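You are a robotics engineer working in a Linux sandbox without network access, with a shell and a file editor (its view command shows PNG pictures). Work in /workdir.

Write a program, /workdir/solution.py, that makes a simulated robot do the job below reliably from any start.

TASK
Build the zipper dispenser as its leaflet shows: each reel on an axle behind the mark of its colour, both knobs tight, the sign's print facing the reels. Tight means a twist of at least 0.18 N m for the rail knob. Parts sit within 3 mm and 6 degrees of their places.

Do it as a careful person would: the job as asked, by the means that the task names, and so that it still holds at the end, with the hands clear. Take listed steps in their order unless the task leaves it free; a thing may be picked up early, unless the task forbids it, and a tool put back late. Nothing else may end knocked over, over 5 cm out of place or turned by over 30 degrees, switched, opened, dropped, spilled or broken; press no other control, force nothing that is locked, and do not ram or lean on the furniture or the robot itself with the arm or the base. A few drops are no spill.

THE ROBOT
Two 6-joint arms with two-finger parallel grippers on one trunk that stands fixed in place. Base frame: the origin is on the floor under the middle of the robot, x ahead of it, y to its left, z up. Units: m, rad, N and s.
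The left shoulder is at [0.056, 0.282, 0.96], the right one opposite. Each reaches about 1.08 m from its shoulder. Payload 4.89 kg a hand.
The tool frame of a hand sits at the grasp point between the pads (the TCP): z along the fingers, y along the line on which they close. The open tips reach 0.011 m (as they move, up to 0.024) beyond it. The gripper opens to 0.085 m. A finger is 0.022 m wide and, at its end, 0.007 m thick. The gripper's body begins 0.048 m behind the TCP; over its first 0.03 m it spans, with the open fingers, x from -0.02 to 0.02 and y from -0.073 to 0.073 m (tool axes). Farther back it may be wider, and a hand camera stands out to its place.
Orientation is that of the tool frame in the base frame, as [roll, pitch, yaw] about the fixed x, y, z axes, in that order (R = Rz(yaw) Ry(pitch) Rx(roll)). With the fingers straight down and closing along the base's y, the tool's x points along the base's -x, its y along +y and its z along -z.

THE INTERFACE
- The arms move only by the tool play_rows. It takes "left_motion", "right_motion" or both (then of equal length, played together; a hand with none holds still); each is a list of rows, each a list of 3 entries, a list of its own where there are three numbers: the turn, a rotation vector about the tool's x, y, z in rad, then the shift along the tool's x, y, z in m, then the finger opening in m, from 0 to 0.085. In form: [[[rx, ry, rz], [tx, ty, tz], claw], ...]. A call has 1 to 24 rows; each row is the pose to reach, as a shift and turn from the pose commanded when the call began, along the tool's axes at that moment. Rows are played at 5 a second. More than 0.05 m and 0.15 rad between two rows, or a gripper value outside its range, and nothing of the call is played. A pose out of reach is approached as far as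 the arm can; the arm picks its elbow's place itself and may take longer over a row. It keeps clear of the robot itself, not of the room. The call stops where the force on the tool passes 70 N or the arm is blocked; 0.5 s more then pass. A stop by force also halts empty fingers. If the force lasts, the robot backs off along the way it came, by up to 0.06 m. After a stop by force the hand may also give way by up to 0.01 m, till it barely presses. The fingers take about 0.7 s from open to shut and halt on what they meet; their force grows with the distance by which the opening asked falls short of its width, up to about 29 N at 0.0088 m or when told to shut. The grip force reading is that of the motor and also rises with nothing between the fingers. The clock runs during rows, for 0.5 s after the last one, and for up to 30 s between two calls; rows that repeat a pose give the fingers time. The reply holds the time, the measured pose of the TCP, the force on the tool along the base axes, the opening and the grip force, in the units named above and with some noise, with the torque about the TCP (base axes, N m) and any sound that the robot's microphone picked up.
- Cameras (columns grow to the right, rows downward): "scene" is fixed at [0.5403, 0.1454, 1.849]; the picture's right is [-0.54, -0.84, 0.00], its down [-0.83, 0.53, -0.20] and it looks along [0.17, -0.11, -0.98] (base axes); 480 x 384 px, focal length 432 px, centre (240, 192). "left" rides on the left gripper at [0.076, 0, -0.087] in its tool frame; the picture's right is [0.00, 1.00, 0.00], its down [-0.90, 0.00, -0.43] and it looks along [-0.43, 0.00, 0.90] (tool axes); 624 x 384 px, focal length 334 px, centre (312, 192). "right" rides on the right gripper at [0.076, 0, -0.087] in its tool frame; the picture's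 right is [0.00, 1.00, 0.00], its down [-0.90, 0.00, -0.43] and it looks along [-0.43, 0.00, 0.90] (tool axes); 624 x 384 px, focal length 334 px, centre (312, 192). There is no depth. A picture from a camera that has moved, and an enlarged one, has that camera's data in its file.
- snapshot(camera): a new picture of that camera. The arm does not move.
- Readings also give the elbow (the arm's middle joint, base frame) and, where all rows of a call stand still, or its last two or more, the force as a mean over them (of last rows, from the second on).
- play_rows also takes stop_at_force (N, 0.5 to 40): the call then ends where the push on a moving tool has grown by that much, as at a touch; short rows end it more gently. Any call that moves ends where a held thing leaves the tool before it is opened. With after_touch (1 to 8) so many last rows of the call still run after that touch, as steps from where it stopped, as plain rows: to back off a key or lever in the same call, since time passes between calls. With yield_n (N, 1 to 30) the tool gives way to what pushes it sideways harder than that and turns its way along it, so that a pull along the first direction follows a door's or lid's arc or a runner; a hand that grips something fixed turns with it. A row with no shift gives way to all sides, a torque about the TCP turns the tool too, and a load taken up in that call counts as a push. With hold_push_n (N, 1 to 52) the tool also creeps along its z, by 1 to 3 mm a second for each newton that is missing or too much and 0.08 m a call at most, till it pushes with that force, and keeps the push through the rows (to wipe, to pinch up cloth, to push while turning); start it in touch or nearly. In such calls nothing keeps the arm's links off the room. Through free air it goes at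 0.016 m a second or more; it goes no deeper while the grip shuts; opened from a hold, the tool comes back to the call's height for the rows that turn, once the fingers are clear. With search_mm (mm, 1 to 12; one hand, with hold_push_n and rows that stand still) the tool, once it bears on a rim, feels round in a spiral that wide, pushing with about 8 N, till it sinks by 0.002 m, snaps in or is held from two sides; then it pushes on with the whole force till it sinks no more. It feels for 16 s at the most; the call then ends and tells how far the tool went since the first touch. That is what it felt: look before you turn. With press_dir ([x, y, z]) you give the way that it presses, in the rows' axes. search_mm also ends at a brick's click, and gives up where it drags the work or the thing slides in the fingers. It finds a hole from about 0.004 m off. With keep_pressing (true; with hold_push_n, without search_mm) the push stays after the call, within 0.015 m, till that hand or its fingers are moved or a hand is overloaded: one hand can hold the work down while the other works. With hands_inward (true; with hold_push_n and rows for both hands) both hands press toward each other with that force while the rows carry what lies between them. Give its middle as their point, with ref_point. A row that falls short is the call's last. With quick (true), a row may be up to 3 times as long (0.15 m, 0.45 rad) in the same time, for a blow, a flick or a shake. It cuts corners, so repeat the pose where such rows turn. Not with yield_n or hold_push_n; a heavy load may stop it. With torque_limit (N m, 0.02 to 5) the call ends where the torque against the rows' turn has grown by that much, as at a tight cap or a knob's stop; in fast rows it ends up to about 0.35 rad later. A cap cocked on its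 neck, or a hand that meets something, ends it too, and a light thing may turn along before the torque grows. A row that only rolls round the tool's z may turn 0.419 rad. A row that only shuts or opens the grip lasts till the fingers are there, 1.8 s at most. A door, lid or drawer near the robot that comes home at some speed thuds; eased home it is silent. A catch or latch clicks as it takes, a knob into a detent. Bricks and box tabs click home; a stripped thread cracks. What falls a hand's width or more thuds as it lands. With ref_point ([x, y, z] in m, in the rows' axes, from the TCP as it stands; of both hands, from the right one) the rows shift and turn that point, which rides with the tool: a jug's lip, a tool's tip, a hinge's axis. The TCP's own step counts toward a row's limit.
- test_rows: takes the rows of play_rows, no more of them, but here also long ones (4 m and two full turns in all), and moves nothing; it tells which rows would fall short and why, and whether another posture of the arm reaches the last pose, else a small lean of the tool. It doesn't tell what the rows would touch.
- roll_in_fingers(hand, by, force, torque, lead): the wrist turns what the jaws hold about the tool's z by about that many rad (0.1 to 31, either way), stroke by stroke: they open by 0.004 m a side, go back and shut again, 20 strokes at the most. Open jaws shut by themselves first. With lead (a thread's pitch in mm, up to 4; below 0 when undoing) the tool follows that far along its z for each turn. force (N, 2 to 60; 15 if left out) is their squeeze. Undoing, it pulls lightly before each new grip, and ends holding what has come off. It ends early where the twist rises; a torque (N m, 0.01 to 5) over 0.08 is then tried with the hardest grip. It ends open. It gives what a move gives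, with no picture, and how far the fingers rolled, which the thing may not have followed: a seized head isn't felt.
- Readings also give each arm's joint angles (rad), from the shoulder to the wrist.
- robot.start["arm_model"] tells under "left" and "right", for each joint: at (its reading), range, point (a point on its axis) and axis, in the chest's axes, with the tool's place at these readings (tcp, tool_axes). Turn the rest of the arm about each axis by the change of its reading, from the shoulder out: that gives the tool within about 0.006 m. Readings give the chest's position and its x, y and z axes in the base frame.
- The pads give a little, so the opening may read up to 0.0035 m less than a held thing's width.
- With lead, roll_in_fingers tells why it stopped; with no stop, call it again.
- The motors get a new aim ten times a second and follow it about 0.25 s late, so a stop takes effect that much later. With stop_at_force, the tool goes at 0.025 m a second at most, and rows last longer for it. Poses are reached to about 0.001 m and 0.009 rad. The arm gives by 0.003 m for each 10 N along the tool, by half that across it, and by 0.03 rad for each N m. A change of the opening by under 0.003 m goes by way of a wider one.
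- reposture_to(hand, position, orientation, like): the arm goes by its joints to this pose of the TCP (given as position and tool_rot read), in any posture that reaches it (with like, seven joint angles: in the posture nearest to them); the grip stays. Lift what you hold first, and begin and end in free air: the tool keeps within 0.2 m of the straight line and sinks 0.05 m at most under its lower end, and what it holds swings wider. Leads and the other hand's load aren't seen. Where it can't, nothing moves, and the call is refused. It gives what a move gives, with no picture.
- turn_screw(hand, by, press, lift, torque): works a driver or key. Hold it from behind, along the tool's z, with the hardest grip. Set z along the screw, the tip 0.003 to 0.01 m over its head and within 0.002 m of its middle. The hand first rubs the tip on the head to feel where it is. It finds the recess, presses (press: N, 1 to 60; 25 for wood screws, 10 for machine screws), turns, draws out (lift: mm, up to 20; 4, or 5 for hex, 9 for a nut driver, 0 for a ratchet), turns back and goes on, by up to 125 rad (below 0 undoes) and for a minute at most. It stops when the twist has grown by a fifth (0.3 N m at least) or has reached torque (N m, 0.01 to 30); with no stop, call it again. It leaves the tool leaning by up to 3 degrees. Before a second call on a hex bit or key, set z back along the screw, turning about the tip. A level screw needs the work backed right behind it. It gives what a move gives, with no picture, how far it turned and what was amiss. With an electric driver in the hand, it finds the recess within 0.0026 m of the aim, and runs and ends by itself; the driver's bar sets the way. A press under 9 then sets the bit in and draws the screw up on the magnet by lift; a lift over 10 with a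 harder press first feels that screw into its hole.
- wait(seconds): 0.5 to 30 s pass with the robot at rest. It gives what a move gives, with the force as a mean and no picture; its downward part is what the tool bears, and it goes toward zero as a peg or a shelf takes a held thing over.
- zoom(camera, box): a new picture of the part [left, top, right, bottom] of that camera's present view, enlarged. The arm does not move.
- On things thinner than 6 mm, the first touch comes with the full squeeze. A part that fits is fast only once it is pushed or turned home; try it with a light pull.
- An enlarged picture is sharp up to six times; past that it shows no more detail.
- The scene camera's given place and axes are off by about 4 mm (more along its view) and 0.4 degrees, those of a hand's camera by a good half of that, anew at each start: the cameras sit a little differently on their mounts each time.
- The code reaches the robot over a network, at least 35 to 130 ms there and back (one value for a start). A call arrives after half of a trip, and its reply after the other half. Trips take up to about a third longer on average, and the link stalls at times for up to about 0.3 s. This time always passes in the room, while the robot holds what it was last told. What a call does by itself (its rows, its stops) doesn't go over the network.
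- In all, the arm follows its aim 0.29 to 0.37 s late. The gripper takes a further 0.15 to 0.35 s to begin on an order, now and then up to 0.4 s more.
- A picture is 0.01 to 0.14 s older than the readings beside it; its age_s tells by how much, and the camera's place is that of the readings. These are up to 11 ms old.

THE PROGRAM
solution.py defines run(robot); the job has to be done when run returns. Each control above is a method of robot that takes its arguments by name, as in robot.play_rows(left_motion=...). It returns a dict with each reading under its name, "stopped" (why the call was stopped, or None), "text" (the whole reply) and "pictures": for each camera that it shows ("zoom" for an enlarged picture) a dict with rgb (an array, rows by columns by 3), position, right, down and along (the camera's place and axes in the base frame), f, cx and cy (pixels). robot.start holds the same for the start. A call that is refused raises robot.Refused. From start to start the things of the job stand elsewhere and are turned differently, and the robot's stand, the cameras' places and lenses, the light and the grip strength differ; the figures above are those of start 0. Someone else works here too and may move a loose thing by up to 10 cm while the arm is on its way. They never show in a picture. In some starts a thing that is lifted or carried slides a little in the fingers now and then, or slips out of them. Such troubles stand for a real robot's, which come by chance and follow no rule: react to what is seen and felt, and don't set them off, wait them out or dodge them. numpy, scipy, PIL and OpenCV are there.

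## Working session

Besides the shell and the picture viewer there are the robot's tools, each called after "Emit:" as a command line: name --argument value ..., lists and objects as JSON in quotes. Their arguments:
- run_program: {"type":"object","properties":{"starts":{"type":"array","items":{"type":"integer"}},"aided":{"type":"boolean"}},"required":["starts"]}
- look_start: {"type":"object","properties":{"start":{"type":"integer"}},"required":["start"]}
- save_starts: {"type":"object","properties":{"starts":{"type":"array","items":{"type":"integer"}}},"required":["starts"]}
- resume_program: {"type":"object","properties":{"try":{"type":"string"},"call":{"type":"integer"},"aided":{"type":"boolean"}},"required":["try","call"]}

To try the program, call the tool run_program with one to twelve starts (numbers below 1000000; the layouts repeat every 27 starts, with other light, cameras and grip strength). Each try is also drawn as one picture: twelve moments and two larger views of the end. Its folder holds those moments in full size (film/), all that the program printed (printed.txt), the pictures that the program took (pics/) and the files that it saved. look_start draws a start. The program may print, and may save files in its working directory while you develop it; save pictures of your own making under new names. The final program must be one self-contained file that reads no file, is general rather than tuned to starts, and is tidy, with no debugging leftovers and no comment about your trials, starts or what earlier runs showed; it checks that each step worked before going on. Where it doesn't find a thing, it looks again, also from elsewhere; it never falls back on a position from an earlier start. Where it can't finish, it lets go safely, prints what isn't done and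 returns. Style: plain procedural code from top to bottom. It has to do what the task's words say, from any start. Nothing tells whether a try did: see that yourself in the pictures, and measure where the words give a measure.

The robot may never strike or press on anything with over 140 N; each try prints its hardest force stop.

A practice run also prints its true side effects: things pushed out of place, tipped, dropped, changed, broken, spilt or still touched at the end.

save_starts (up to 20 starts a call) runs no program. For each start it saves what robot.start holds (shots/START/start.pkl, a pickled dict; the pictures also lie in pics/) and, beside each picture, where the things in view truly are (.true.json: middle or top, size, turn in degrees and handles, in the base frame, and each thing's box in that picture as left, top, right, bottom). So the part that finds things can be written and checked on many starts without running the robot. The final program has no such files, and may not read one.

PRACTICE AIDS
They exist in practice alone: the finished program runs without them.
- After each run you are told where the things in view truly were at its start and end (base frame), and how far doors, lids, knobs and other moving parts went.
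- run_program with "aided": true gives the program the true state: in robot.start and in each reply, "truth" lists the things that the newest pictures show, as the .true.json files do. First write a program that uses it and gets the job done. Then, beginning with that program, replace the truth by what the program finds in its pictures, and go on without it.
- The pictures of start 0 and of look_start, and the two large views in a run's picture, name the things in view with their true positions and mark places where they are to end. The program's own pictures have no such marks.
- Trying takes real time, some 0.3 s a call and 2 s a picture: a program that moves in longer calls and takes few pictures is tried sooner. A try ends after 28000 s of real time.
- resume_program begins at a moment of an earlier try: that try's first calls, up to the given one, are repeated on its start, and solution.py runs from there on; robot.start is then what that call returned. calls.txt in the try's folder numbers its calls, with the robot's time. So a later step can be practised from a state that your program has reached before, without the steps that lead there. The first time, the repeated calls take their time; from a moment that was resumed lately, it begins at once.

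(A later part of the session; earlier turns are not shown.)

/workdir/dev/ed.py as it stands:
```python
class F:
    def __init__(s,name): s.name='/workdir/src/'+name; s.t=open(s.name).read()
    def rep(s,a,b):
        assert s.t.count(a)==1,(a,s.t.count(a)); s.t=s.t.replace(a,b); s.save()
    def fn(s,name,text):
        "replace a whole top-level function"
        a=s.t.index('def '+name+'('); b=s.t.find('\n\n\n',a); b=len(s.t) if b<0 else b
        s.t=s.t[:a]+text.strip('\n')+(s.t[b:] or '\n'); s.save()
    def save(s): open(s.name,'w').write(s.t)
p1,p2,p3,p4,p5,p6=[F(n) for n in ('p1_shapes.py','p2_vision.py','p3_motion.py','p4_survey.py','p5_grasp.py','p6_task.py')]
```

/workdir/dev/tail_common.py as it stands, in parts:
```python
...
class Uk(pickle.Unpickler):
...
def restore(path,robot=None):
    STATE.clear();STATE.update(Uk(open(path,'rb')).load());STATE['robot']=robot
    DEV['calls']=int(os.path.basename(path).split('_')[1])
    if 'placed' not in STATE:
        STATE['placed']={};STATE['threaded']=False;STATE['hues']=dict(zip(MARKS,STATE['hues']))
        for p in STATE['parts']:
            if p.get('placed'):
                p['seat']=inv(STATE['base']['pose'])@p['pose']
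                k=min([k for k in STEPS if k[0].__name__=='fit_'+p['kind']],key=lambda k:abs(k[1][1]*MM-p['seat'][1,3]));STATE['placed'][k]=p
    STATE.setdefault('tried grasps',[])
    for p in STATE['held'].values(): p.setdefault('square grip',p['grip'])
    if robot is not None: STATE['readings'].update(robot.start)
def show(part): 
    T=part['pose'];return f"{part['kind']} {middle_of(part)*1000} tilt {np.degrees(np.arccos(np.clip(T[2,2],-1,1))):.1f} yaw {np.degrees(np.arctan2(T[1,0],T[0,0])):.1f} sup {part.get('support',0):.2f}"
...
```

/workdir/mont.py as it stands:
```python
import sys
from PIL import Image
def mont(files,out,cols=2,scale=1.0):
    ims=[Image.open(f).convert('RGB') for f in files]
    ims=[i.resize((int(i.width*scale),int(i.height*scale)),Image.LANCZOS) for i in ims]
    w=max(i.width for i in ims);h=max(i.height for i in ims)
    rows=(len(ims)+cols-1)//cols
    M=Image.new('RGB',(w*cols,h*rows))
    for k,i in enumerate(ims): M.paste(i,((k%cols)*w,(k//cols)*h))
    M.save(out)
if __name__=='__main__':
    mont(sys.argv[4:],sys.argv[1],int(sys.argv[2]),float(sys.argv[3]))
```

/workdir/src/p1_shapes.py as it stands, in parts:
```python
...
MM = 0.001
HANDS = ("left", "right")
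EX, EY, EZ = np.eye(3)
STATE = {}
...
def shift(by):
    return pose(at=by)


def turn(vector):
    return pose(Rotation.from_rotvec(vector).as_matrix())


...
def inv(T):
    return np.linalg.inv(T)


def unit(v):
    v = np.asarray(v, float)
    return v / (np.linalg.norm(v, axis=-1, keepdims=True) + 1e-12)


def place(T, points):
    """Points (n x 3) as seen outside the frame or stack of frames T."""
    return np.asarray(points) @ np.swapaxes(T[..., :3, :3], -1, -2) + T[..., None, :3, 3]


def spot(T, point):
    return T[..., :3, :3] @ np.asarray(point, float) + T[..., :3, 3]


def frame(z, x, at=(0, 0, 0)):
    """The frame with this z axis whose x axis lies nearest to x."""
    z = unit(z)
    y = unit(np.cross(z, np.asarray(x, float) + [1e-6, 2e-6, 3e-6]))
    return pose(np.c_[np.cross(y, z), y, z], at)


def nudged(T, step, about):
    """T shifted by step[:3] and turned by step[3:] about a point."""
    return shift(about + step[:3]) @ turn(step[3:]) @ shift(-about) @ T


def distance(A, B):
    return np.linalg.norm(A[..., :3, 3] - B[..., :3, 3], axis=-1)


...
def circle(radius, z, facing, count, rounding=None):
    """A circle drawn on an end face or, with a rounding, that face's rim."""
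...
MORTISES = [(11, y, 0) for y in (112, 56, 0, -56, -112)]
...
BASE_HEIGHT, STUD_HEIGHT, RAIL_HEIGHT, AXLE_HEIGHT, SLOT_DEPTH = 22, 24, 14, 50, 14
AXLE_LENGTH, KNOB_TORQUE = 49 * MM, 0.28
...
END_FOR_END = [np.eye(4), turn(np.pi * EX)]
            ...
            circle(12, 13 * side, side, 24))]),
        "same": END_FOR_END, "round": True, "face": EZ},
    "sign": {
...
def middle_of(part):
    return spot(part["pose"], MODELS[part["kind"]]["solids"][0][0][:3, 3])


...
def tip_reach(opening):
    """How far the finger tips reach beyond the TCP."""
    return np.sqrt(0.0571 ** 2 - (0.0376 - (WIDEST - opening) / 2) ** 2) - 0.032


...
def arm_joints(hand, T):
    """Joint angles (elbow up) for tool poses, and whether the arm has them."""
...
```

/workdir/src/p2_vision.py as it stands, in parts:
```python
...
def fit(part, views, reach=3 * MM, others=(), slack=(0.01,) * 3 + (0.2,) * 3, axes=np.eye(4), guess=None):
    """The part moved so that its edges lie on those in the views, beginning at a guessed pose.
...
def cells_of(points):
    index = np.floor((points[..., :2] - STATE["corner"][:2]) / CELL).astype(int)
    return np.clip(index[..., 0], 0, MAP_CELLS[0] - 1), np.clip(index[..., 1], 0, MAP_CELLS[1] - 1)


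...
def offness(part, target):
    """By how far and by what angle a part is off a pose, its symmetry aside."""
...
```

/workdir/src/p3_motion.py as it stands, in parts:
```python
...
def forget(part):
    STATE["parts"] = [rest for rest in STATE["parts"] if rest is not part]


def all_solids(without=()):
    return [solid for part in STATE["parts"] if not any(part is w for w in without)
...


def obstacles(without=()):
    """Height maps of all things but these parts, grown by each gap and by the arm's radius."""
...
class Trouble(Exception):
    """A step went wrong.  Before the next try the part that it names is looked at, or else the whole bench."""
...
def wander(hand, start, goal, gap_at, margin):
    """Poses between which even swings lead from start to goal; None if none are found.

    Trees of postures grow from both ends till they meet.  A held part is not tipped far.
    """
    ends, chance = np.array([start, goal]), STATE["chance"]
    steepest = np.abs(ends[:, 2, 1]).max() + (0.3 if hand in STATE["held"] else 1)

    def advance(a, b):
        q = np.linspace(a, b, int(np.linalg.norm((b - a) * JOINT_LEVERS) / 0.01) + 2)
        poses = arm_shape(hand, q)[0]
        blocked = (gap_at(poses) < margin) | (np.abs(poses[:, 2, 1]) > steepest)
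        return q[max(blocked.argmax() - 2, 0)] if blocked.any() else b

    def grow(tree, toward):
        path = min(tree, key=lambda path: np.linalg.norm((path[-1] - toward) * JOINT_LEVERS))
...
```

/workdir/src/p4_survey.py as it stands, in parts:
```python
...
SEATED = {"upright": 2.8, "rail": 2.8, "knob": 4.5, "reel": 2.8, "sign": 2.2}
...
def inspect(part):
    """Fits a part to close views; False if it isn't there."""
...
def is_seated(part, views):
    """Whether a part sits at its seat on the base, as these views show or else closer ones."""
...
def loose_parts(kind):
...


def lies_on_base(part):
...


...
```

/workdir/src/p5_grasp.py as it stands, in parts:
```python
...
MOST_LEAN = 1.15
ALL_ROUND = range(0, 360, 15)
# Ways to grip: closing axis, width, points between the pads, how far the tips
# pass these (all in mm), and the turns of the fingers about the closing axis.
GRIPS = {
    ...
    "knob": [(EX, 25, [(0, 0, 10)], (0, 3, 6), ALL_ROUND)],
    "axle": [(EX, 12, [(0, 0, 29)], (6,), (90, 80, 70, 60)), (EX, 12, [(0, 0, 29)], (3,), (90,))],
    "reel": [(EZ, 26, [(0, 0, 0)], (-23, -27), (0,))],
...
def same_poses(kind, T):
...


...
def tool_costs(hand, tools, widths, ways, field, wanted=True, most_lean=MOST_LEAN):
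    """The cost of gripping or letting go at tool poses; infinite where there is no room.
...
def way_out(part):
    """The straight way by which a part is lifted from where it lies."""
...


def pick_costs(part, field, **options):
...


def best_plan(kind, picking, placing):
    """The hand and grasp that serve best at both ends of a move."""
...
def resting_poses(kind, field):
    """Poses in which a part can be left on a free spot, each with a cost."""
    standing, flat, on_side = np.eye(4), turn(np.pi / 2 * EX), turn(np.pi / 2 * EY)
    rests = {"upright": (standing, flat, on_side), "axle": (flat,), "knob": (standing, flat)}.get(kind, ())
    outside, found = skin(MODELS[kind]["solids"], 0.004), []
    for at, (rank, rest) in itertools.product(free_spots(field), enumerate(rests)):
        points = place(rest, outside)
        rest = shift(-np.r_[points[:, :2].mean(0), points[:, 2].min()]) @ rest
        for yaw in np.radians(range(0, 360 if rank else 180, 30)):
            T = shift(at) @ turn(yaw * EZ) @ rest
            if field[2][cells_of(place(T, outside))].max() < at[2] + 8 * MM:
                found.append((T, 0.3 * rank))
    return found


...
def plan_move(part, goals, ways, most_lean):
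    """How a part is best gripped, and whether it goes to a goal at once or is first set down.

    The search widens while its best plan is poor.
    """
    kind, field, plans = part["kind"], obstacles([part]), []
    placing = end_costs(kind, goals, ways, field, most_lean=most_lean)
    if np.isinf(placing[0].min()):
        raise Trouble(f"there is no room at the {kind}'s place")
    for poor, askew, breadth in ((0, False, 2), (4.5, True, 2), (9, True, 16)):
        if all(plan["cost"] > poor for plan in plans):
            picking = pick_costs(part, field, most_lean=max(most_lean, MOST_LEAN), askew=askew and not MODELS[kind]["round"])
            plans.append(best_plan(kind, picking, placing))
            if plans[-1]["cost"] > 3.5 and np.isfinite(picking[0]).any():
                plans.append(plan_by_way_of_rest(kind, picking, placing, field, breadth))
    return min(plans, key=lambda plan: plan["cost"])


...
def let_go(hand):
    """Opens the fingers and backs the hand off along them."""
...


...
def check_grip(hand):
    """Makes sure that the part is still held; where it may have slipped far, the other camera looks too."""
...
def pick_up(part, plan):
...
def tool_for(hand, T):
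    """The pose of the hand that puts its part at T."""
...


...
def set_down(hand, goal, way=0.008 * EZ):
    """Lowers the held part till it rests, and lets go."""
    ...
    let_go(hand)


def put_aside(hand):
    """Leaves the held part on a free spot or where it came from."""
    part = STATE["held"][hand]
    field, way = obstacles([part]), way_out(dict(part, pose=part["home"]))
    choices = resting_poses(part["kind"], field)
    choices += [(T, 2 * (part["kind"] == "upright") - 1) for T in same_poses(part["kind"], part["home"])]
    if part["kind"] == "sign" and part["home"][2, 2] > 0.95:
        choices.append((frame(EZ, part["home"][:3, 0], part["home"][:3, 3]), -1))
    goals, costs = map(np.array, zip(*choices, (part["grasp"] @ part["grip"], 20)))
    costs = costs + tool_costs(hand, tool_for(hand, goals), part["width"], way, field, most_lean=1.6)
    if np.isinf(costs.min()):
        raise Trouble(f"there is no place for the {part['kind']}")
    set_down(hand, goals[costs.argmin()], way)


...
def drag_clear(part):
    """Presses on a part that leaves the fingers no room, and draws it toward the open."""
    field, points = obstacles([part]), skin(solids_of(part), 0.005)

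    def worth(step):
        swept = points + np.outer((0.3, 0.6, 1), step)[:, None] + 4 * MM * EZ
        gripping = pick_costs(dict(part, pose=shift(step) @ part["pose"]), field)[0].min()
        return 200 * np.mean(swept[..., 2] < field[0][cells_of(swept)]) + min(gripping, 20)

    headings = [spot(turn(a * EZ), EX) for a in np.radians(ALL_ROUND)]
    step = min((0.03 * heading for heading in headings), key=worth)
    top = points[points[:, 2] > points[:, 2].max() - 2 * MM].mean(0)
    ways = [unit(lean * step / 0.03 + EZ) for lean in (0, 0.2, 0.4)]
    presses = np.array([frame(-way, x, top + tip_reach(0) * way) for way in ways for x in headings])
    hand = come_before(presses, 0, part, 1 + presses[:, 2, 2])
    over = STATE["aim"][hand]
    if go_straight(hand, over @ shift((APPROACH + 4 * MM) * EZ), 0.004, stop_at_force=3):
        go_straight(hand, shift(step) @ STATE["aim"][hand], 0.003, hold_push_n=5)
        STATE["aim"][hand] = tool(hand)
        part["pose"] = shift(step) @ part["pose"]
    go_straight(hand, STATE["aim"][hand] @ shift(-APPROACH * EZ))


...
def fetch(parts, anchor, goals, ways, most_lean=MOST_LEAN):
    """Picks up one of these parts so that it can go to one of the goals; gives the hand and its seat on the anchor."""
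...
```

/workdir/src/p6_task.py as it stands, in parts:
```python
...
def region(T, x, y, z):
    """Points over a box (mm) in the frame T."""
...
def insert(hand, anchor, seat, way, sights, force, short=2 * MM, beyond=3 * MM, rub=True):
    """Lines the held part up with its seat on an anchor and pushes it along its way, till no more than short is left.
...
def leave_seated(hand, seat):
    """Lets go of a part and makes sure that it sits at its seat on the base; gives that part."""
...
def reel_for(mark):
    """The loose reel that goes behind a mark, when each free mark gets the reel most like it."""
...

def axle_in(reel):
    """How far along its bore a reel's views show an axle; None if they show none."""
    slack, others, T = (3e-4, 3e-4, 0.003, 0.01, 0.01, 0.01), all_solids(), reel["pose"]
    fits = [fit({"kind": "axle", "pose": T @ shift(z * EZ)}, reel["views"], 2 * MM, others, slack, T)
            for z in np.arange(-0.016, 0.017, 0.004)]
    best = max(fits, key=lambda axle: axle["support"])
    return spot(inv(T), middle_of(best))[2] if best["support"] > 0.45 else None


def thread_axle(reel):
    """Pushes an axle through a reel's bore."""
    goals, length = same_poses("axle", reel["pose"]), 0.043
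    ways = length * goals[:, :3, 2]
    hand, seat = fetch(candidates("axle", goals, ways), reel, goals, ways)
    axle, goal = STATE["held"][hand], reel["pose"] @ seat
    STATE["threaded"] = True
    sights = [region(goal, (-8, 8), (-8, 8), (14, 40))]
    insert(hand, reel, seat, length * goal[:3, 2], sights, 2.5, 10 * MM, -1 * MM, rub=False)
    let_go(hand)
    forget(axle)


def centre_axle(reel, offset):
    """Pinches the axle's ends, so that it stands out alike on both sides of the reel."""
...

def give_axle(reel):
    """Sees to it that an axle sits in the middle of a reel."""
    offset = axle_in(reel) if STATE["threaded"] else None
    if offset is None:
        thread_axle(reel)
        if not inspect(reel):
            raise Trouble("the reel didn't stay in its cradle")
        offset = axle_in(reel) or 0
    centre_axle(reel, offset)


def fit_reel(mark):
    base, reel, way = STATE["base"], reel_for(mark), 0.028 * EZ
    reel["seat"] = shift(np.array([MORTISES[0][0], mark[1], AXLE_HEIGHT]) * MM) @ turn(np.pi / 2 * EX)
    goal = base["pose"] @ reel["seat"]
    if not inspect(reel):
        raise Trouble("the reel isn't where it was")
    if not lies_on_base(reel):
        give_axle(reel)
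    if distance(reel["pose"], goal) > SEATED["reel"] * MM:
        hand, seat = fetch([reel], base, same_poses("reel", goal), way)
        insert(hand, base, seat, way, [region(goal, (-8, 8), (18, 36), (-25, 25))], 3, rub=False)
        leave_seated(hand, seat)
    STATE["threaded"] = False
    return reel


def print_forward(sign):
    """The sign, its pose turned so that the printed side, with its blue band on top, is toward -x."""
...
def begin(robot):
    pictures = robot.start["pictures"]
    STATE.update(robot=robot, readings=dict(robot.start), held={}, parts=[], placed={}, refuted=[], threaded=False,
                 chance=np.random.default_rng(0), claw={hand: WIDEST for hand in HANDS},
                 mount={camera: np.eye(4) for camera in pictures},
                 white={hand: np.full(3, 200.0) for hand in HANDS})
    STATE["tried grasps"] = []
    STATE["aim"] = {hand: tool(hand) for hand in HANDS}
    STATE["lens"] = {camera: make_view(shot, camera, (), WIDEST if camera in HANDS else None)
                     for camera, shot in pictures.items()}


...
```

```bash
cd /workdir && grep "=====\|survey\|END" runs/022_start9/log.txt | cut -c1-70 | awk '{print $1,$2,$3,$5,$6}' | tr '\n' ';'; nproc; cd runs/022_start7; ls map* film | tr '\n' ' '; python3 ../../mont.py /tmp/b.png 2 0.8 o1475_insp* o1751_insp* map1469.png
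```

```text
[144 t=61 real=79] clear_hands ();[342 t=216 real=788] 64 cpu;[342 t=216 real=788] fit_upright ((11,;[381 t=315 real=883] fit_upright ((11,;[395 t=332 real=901] clear_hands ();[404 t=349 real=913] fit_upright ((11,;[416 t=361 real=927] clear_hands ();[426 t=378 real=936] fit_upright ((11,;[438 t=389 real=948] clear_hands ();[638 t=549 real=1261] 64 cpu;[638 t=549 real=1262] fit_upright ((11,;[651 t=591 real=1285] clear_hands ();[661 t=608 real=1294] fit_upright ((11,;[694 t=660 real=1348] fit_upright ((11,;[732 t=731 real=1410] fit_upright ((11,;[768 t=789 real=1466] fit_upright ((11,;[806 t=867 real=1554] fit_rail ((-65,;[863 t=986 real=1659] fit_knob ((-65,;[905 t=1212 real=2004] fit_knob ((-65,;[919 t=1228 real=2023] clear_hands ();[929 t=1246 real=2041] fit_knob ((-65,;[968 t=1468 real=2363] fit_reel ((-42,;[988 t=1491 real=2381] clear_hands ();[997 t=1506 real=2392] fit_reel ((-42,;[1077 t=1641 real=2517] fit_reel ((-42,;[1153 t=1767 real=2666] fit_reel ((-42,;[1198 t=1819 real=2720] clear_hands ();[1225 t=1848 real=2741] fit_reel ((-42,;[1325 t=2018 real=2930] fit_reel ((-42,;[1414 t=2178 real=3109] fit_sign ((67,;[1455 t=2246 real=3204] clear_hands ();[1496 t=2299 real=3269] clear_hands ();[1496 t=2299 real=3269] 13 ;2
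map1469.png map1745.png map383.png map990.png  film: 00_0s.png 01_48s.png 02_104s.png 03_187s.png 04_320s.png 05_496s.png 06_767s.png 07_950s.png 08_1191s.png 09_1670s.png 10_2056s.png 11_2505s.png 
```

View /tmp/b.png

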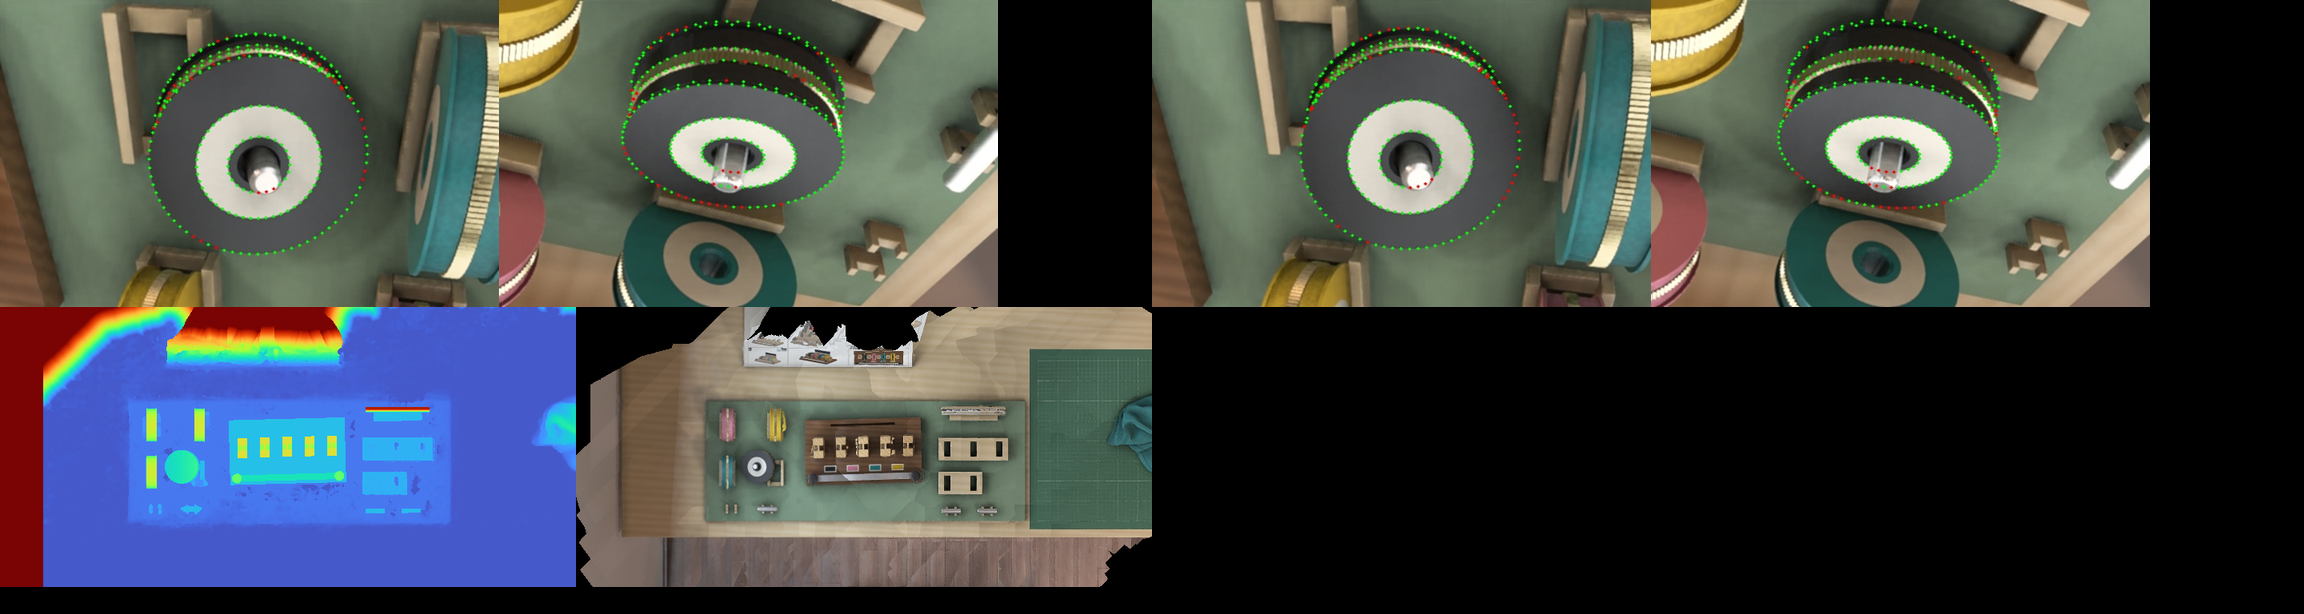

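```bash
cd /workdir && cat > /tmp/e.py <<'EOF'
exec(open('/workdir/dev/ed.py').read())
p5.rep('''ALL_ROUND = range(0, 360, 15)
''','''ALL_ROUND = range(0, 360, 15)
HEADINGS = [spot(turn(a * EZ), EX) for a in np.radians(ALL_ROUND)]
''')
p5.rep('''    headings = [spot(turn(a * EZ), EX) for a in np.radians(ALL_ROUND)]
    step = min((0.03 * heading for heading in headings), key=worth)''','''    step = min((0.03 * heading for heading in HEADINGS), key=worth)''')
p5.rep("for way in ways for x in headings])","for way in ways for x in HEADINGS])")
p5.rep('''(EX, 12, [(0, 0, 29)], (3,), (90,))],''','''(EX, 12, [(0, 0, 29)], (3,), (90,)),
             (EX, 12, [(0, 0, 32)], (11,), (45,))],''')
p5.rep('''    rests = {"upright": (standing, flat, on_side), "axle": (flat,), "knob": (standing, flat)}.get(kind, ())
''','''    rests = {"upright": (standing, flat, on_side), "knob": (standing, flat), "axle": (flat,), "reel": (flat,),
             "rail": (), "sign": ()}[kind]
''')
p5.fn('put_aside','''
def put_aside(hand, worth_of_home=1):
    """Leaves the held part on a free spot or where it came from."""
    part = STATE["held"][hand]
    kind, home, field = part["kind"], part["home"], obstacles([part])
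    homes = [home] + [frame(EZ, home[:3, 0], home[:3, 3])] * (kind == "sign" and home[2, 2] > 0.95)
    choices = resting_poses(kind, field) + [(T, 1 if kind == "upright" else -worth_of_home) for T in homes]
    choices = [(same, cost) for T, cost in choices for same in same_poses(kind, T)]
    goals, costs = map(np.array, zip(*choices, (part["grasp"] @ part["grip"], 20)))
    way = way_out(dict(part, pose=home))
    costs = costs + tool_costs(hand, tool_for(hand, goals), part["width"], way, field, most_lean=1.6)
    if np.isinf(costs.min()):
        raise Trouble(f"there is no place for the {kind}")
    set_down(hand, goals[costs.argmin()], way)
''')
p5.rep('''        if all(plan["cost"] > poor for plan in plans):''','''        if all(plan["cost"] > poor for plan in plans):''')
p3.rep('''    Trees of postures grow from both ends till they meet.  A held part is not tipped far.
    """
    ends, chance = np.array([start, goal]), STATE["chance"]
    steepest = np.abs(ends[:, 2, 1]).max() + (0.3 if hand in STATE["held"] else 1)
''','''    Trees of postures grow from both ends till they meet.  A held part is not tipped far, least of all a reel's bore.
    """
    ends, chance, part = np.array([start, goal]), STATE["chance"], STATE["held"].get(hand)
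    level, play = (part["grip"][:3, 2], 0.15) if part and part["kind"] == "reel" else (EY, 0.3 if part else 1)
    steepest = np.abs(ends[:, 2, :3] @ level).max() + play
''')
p3.rep("(np.abs(poses[:, 2, 1]) > steepest)","(np.abs(poses[:, 2, :3] @ level) > steepest)")
p3.rep("level, play = ","level, leeway = ")
p3.rep(".max() + play\n",".max() + leeway\n")
p6.fn('axle_in','''
def axle_in(reel):
    """How far along its bore a reel's views show an axle; None if they show none."""
    slack, others, T = (7e-4, 7e-4, 0.003, 0.025, 0.025, 0.01), all_solids(), reel["pose"]
    fits = [fit({"kind": "axle", "pose": T @ shift(z * EZ)}, reel["views"], 2 * MM, others, slack, T)
            for z in np.arange(-0.016, 0.017, 0.004)]
    best = max(fits, key=lambda axle: axle["support"])
    return spot(inv(T), middle_of(best))[2] if best["support"] > 0.45 else None
''')
p6.rep('''    STATE["threaded"] = True
''','')
p6.rep("sights, 2.5, 10 * MM, -1 * MM, rub=False)\n    let_go(hand)\n    forget(axle)\n","sights, 2.5, 13 * MM, -1 * MM, rub=False)\n    let_go(hand)\n    forget(axle)\n    if not inspect(reel):\n        raise Trouble(\"the reel didn't stay where it was\")\n")
p6.fn('give_axle','''
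def give_axle(reel, mark):
    """Sees to it that a reel has an axle; tells how far that is off the middle."""
    offset = axle_in(reel) if mark in STATE["threaded"] else None
    if offset is None:
        STATE["threaded"].add(mark)
        thread_axle(reel)
        offset = axle_in(reel) or 0
    return offset


def tipping_paths(reel, field):
    """Paths on which a lying reel is tipped up while it just touches the ground, and how uneven they are."""
    up, middle, shares = reel["pose"][:3, 2] * np.sign(reel["pose"][2, 2]), middle_of(reel), np.linspace(0, 1, 19)
    paths = []
    for heading, slide_by in itertools.product(HEADINGS, (-0.01, 0.02, 0.05)):
        step = np.r_[slide_by * heading, unit(np.cross(up, heading)) * np.arccos(up @ heading)]
        paths.append([nudged(frame(up, heading, middle), share * step, middle) for share in shares])
    paths = np.array(paths)
    rims = [circle(42, z, 1, 48)[:, :3] for z in (-13, 13)]
    points = place(paths, np.vstack(rims + [-AXLE_LENGTH / 2 * EZ]))
    sunk = field[0][cells_of(points)] - points[..., 2]
    lifts = (sunk - np.maximum(sunk[:, :1], 0)).max(-1)
    paths[..., 2, 3] += lifts - lifts[:, :1] + np.interp(shares, (0, 0.1, 0.8, 1), (0, 0.5, 0.5, 30)) * MM
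    return paths, np.ptp(points[..., :-1, 2].min(-1) + lifts, axis=1)


def lever_up(reel):
    """Grips the end of a lying reel's axle and tips it till the reel hangs on it; gives the hand."""
    field, width, grasps = obstacles([reel]), 12 * MM, []
    for lean, side in itertools.product(np.radians((25, 38, 51, 64)), (1, -1)):
        G = turn(-lean * EY) @ frame(-EZ, side * EX, 0.011 * EX + tip_reach(width) * EZ)
        grasps.append(shift(((lean - np.pi / 4) * 0.005, 0, 0.014)) @ G)
    paths, uneven = tipping_paths(reel, field)
    tools = paths[:, None] @ np.array(grasps)[:, None]
    costs = np.array([tool_costs(hand, tools[:, :, ::3], width, 0 * EZ, field, uneven[:, None, None] < 0.025).mean(-1)
                      + 9 * np.abs(np.diff(arm_joints(hand, tools)[0], axis=2)).max((2, 3)) ** 2 for hand in HANDS])
    side, path, grasp = np.unravel_index((costs + 100 * uneven[:, None]).argmin(), costs.shape)
    if np.isinf(costs.min()):
        drag_clear(reel)
        raise Trouble("the reel had to be drawn clear", reel)
    hand, tools = HANDS[side], tools[path, grasp]
    take_hold(reel, {"hand": hand, "from": paths[path, 0], "grip": inv(grasps[grasp]), "width": width})
    if play(hand, STATE["aim"][hand] @ inv(tools[0]) @ tools, stop_at_force=10):
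        let_go(hand)
        raise Trouble("the reel didn't come up", reel)
    return hand


def stand_up(reel, mark):
    """Stands a reel that has fallen in the cradle that it came from, or on a free spot."""
    picking = pick_costs(reel, obstacles([reel]))
    plan = best_plan("reel", picking, picking)
    if np.isfinite(plan["cost"]):
        hand = plan["hand"]
        pick_up(reel, plan)
    else:
        give_axle(reel, mark)
        hand = lever_up(reel)
    reel["home"] = STATE["cradles"].get(mark, reel["home"])
    check_grip(hand)
    put_aside(hand, 1 if np.isfinite(plan["cost"]) else -1)
    if not inspect(reel) or abs(reel["pose"][2, 2]) > 0.1:
        raise Trouble("the reel didn't stay where it was stood", reel)
''')
p6.fn('fit_reel','''
def fit_reel(mark):
    base, reel, way = STATE["base"], reel_for(mark), 0.028 * EZ
    reel["seat"] = shift(np.array([MORTISES[0][0], mark[1], AXLE_HEIGHT]) * MM) @ turn(np.pi / 2 * EX)
    goal = base["pose"] @ reel["seat"]
    if not inspect(reel):
        raise Trouble("the reel isn't where it was")
    if distance(reel["pose"], goal) < 5 * MM and is_seated(dict(reel), []):
        return dict(reel, pose=goal)
    if lies_on_base(reel) or abs(reel["pose"][2, 2]) > 0.1:
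        stand_up(reel, mark)
    STATE["cradles"].setdefault(mark, reel["pose"])
    centre_axle(reel, give_axle(reel, mark))
    hand, seat = fetch([reel], base, same_poses("reel", goal), way)
    insert(hand, base, seat, way, [region(goal, (-8, 8), (18, 36), (-25, 25))], 3, rub=False)
    return leave_seated(hand, seat)
''')
p6.rep('''    if distance(reel["pose"], goal) < 5 * MM and is_seated(dict(reel), []):
        return dict(reel, pose=goal)
''','''    if np.all(np.less(offness(reel, goal), (SEATED["reel"] * MM, 0.08))):
        return reel
''')
p6.rep('''placed={}, refuted=[], threaded=False,
                 chance=np.random.default_rng(0), claw''','''placed={}, refuted=[], cradles={},
                 threaded=set(), chance=np.random.default_rng(0), claw''')
p1.rep('''"same": END_FOR_END, "round": True, "face": EZ},''','''"same": END_FOR_END, "round": True, "face": EZ},''')
EOF
python3 /tmp/e.py; sed -i "s/    STATE.setdefault('tried grasps',\[\])/    STATE.setdefault('tried grasps',[]);STATE.setdefault('cradles',{})\n    if not isinstance(STATE['threaded'],set): STATE['threaded']=set(MARKS[:1]) if STATE['threaded'] else set()/" dev/tail_common.py; python3 dev/lint.py; ls runs/022_start7/ck_1* | sed 's/.*ck_//' | tr '\n' ' '
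cat > /tmp/t8.py <<'EOF'
exec(open('/workdir/dev/vt.py').read())
np.set_printoptions(precision=3)
class Stop(Exception): pass
def take_hold(part,plan):
    G=plan['from']@inv(plan['grip']);f=sys._getframe(1).f_locals
    print(plan['hand'],'tool z',G[:3,2],'end',f['tools'][-1][:3,2],'cost',f['costs'][f['side'],f['path'],f['grasp']],'uneven',f['uneven'][f['path']],'feasible',np.isfinite(f['costs']).sum(),'path',f['path']//3*15,f['path']%3,'grasp',f['grasp'],inv(plan['grip'])[:3,2:].T)
    print(f['paths'][f['path']][::2,:3,3].T);raise Stop
for ck in ('1481_clear_hands','1502_clear_hands','1523_clear_hands','1775_clear_hands'):
    Uk.memo_.clear();restore(f'/workdir/runs/022_start7/ck_{ck}.pkl')
    for p in list(STATE['held'].values()): forget(p)
    STATE['held']={}
    reel=max(loose_parts('reel'),key=lambda p:abs(p['pose'][2,2]));print(show(reel),axle_in(reel),pick_costs(reel,obstacles([reel]))[0].min())
    t=time.time()
    try: lever_up(reel)
    except Stop: print(time.time()-t)
EOF
python3 /tmp/t8.py
```

```text
run unused {'rep'}
never used {'persistent_load', 'persistent_id', 'resume_from', '_'}
long lines [1781, 2393, 2422, 2427, 2433, 2434, 2436, 2457, 2459, 2465, 2471, 2480, 2490, 2528]
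1033_knob.pkl 1077_reel.pkl 1126_clear_hands.pkl 1153_reel.pkl 1232_clear_hands.pkl 1236_clear_hands.pkl 144_clear_hands.pkl 1469_reel.pkl 1481_clear_hands.pkl 1489_reel.pkl 1502_clear_hands.pkl 1510_reel.pkl 1523_clear_hands.pkl 1745_reel.pkl 1775_clear_hands.pkl 1794_clear_hands.pkl reel [757.356 241.06  773.206] tilt 14.7 yaw 0.1 sup 0.83 0.0012101775724355779 inf
left tool z [ 0.873  0.109 -0.475] end [-0.366 -0.328 -0.871] cost 0.8440638989861751 uneven 0.0013345388977928918 feasible 18 path 15 1 grasp 7 [[ 0.899  0.    -0.438]
 [-0.016  0.     0.035]]
[[0.757 0.76  0.762 0.764 0.766 0.768 0.77  0.772 0.775 0.777]
 [0.241 0.242 0.242 0.243 0.243 0.244 0.245 0.245 0.246 0.246]
 [0.773 0.775 0.78  0.784 0.788 0.791 0.792 0.793 0.806 0.821]]
1.083122730255127
reel [758.123 241.94  772.327] tilt 14.8 yaw -0.0 sup 0.85 0.0017541103479159492 inf
left tool z [ 0.869  0.105 -0.484] end [-0.366 -0.328 -0.871] cost 1.133659731697799 uneven 0.0006030149070094248 feasible 16 path 15 2 grasp 7 [[ 0.899  0.    -0.438]
 [-0.016  0.     0.035]]
[[0.758 0.763 0.769 0.774 0.78  0.785 0.79  0.796 0.801 0.806]
 [0.242 0.243 0.245 0.246 0.248 0.249 0.251 0.252 0.253 0.255]
 [0.772 0.776 0.78  0.784 0.788 0.791 0.792 0.793 0.806 0.821]]
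0.9867162704467773
reel [759.262 243.078 772.542] tilt 14.2 yaw 0.0 sup 0.87 0.0014814699093405048 inf
left tool z [ 0.784  0.318 -0.532] end [-0.284 -0.386 -0.878] cost 0.8592935985685285 uneven 0.001420364462970003 feasible 15 path 30 1 grasp 7 [[ 0.899  0.    -0.438]
 [-0.016  0.     0.035]]
[[0.759 0.761 0.763 0.765 0.767 0.769 0.771 0.773 0.775 0.777]
 [0.243 0.244 0.245 0.246 0.248 0.249 0.25  0.251 0.252 0.253]
 [0.773 0.776 0.781 0.785 0.788 0.791 0.793 0.793 0.806 0.821]]
1.0219357013702393
reel [759.222 243.411 772.774] tilt 13.9 yaw -0.1 sup 0.82 0.0013747861959062524 inf
left tool z [ 0.786  0.322 -0.528] end [-0.284 -0.384 -0.878] cost 0.9808752468012578 uneven 0.0011952245353177293 feasible 7 path 30 1 grasp 7 [[ 0.899  0.    -0.438]
 [-0.016  0.     0.035]]
[[0.759 0.761 0.763 0.765 0.767 0.769 0.771 0.773 0.775 0.777]
 [0.243 0.245 0.246 0.247 0.248 0.249 0.25  0.251 0.252 0.253]
 [0.773 0.776 0.781 0.785 0.788 0.791 0.793 0.793 0.806 0.821]]
1.0539391040802002
```

```bash
cd /workdir && wc -l src/p*.py && cat build.sh && ls runs | head -30 && cat dev/tail_log.py | head -150
```

```text
   368 src/p1_shapes.py
   592 src/p2_vision.py
   389 src/p3_motion.py
   245 src/p4_survey.py
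   486 src/p5_grasp.py
   356 src/p6_task.py
  2436 total
#!/bin/bash
cd /workdir
if [ -z "$1" ]; then cat src/p*.py > solution.py; else cat src/p*.py dev/tail_common.py "$@" > solution.py; fi
python3 -m py_compile solution.py && wc -l solution.py
020_start1
020_start10
020_start11
020_start3
020_start7
020_start8
020_start9
021_start0
022_start10
022_start12
022_start13
022_start14
022_start4
022_start7
022_start9
023_start12
024_start12
DEV['dir']=os.getcwd();DEV['logfile']=open('log.txt','a')
def wrap(name,after):
    f=globals()[name]
    def g(*a,**k):
        t=time.process_time();r=f(*a,**k);after(r,time.process_time()-t,*a,**k);return r
    g.__name__=name;globals()[name]=g
def after_inspect(r,t,part):
    log('inspect',r,show(part),f'cpu {t:.1f}')
    overlay('inspect_'+part['kind'],DEV['views'][-3:] if not r else part['views'],[part],all_solids([part]))
wrap('inspect',after_inspect)
DEV['views']=[]
def after_picture(r,t,*a,**k): DEV['views']=DEV['views'][-3:]+[r]
wrap('picture',after_picture)
def after_refit(r,t,part,views,others,slack,axes=None,*a,**k):
    who=sys._getframe(2).f_code.co_name
    if who not in ('take_hold','is_seated','follow'): return
    axes=shift(middle_of(part)) if axes is None else axes
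    d=inv(axes)@r['pose']@inv(part['pose'])@axes
    log(' refit',who,part['kind'],f"sup {r['support']:.2f}",'moved',(middle_of(r)-middle_of(part))@axes[:3,:3]*1000,np.degrees(turn_vector(d)),*[f"{v['camera'][0]} {v['support']:.2f} {(spot(v['correction'],middle_of(part))-middle_of(part))*1000}" for v in views if 'correction' in v])
    anchor=sys._getframe(2).f_locals.get('anchor',STATE['base'] if who=='is_seated' else None)
    if len(views)<=4 and who!='follow': overlay(who+'_'+part['kind'],views,[r]+([anchor] if anchor else []),all_solids([p for p in STATE['parts'] if p is anchor or (p['kind']==part['kind'] and distance(p['pose'],part['pose'])<0.012)]))
wrap('refit',after_refit)
def after_fingers(r,t,hand,views,others,at,good):
    r,slipped=r
    f=sys._getframe(2);who=f.f_code.co_name;part=STATE['held'][hand]
    d=inv(at)@r['pose']@inv(part['grip']);q=inv(at)@r['pose']@inv(part['square grip'])
    log(' fingers',who,part['kind'],'SLIPPED' if slipped else '',f"n {r['shown']}",f"sup {r['support']:.2f} w {float(reading(hand,'grip_width'))*1000:.1f}",'moved',(middle_of(r)-middle_of(dict(part,pose=at@part['grip'])))@at[:3,:3]*1000,np.degrees(turn_vector(d)),'off square %.1f'%np.degrees(np.linalg.norm(turn_vector(q))),*[f"{v['camera'][0]} {v['support']:.2f} {(spot(v['correction'],middle_of(part))-middle_of(part))*1000}" for v in views if 'correction' in v],f'cpu {t:.0f}')
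    anchor=f.f_locals.get('anchor')
    overlay(who+'_'+part['kind'],views,[r]+([anchor] if anchor else []),all_solids([part,anchor]) if anchor else others)
wrap('find_in_fingers',after_fingers)
def after_lean(r,t,part,*a):
    if r and sys._getframe(2).f_code.co_name=='is_seated':
        b=max(r,key=lambda p:p['support']);log('  lean fit',f"sup {b['support']:.2f}",(middle_of(b)-middle_of(part))@part['pose'][:3,:3]*1000,np.degrees(turn_vector(inv(part['pose'])@b['pose'])))
wrap('leaning_fits',after_lean)
def after_wiggle(r,t,hand,way): log('  wiggle',reading(hand,'ft_force'))
wrap('wiggle',after_wiggle)
def after_let(r,t,hand): log('  let go',hand)
wrap('let_go',after_let)
_take_hold=take_hold
def take_hold(part,plan):
    G=plan['from']@inv(plan['grip']);H=plan['to']@inv(plan['grip'])
    log('plan',plan['hand'],f"cost {plan['cost']:.2f} w {plan['width']*1000:.0f}",'rest' if plan.get('rest') else '','z pick',G[:3,2]*100,'z place',H[:3,2]*100,'tcp in part',inv(plan['grip'])[:3,3]*1000,'to',plan['to'][:3,3]*1000,'skew %.0f'%np.degrees(offness(part,plan['from'])[1]))
    _take_hold(part,plan)
    log(' picked, width',reading(plan['hand'],'grip_width')*1000,'force',reading(plan['hand'],'ft_force'))
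def after_survey(r,t):
    log('survey',len(STATE['map']['views']),f'cpu {t:.0f}')
    for p in STATE['parts']: log('    ',show(p),f"lik {p.get('likeness',0):.2f}")
    for p in STATE['doubtful']:
        if p['support']>0.4: log('     ?',show(p),f"lik {p.get('likeness',0):.2f}")
    H=obstacles()[0]
    im=cv2.applyColorMap(np.clip((H-0.72)*1300,0,255).astype(np.uint8),cv2.COLORMAP_TURBO)[::-1,::-1]
    cv2.imwrite(f"map{DEV['calls']}.png",np.hstack([im,np.clip(STATE['map']['colours']*220,0,255).astype(np.uint8)[::-1,::-1,::-1]]))
wrap('survey',after_survey)
def after_push(r,t,hand,*a,**k): log('  push left %.1f'%(r*1000),reading(hand,'ft_force'),reading(hand,'moment')*1000)
wrap('push',after_push)
def after_axle_in(r,t,reel): log('  axle_in',r)
wrap('axle_in',after_axle_in)
def after_plan(r,t,part,*a): log(f'  plan_move cost {r["cost"]:.2f} cpu {t:.0f}')
wrap('plan_move',after_plan)
def after_claw(r,t,hand,o):
    if sys._getframe(2).f_code.co_name=='centre_axle': log('  pinch',o*1000,r*1000)
wrap('set_claw',after_claw)
def after_seated(r,t,part,views):
    if not r: log('  NOT SEATED',show(part))
wrap('is_seated',after_seated)
class Trouble(Exception):
    def __init__(s,m,part=None):
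        super().__init__(m);s.part=part;log('TROUBLE',m)
def before(name):
    f=globals()[name]
    def g(*a):
        log('=====',name,a);checkpoint(name[4:] if a else name);return f(*a)
    g.__name__=name;globals()[name]=g
for n in ('fit_upright','fit_rail','fit_knob','fit_reel','fit_sign','clear_hands'): before(n)
STEPS={(globals()[f.__name__],at):name for (f,at),name in STEPS.items()}
_run=run
def run(robot):
    import traceback
    try: _run(robot)
    except Exception: log(traceback.format_exc());print(traceback.format_exc()[-600:])
    log('END',len(STATE['placed']))
def resume_from(paths,skip=True):
    "makes run() go on from the checkpoint that suits the start"
    import glob
    def begin(robot):
        best=None
        for p in paths:
            p=glob.glob('/workdir/runs/'+p+'*.pkl')[0]
            r=Uk(open(p,'rb')).load()['readings']
            d=abs(r['t']-robot.start['t'])/100+sum(np.linalg.norm(np.subtract(r[h+'_position'],robot.start[h+'_position'])) for h in HANDS)
            if best is None or d<best[0]: best=(d,p)
        Uk.memo_.clear();restore(best[1],robot);log('resumed',best)
    globals()['begin']=begin
    for name in ('survey','clear_hands') if skip else ():
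        def once(name=name,f=globals()[name]): globals()[name]=f
        globals()[name]=once
def after_wander(r,t,hand,*a): log('  wander',hand,None if r is None else len(r),f'margin {a[-1]*1000:.0f} cpu {t:.1f}')
wrap('wander',after_wander)
def after_drag(r,t,part): log('  dragged',show(part))
wrap('drag_clear',after_drag)
def after_print(r,t,sign): log('  print',show(sign))
wrap('print_forward',after_print)
```

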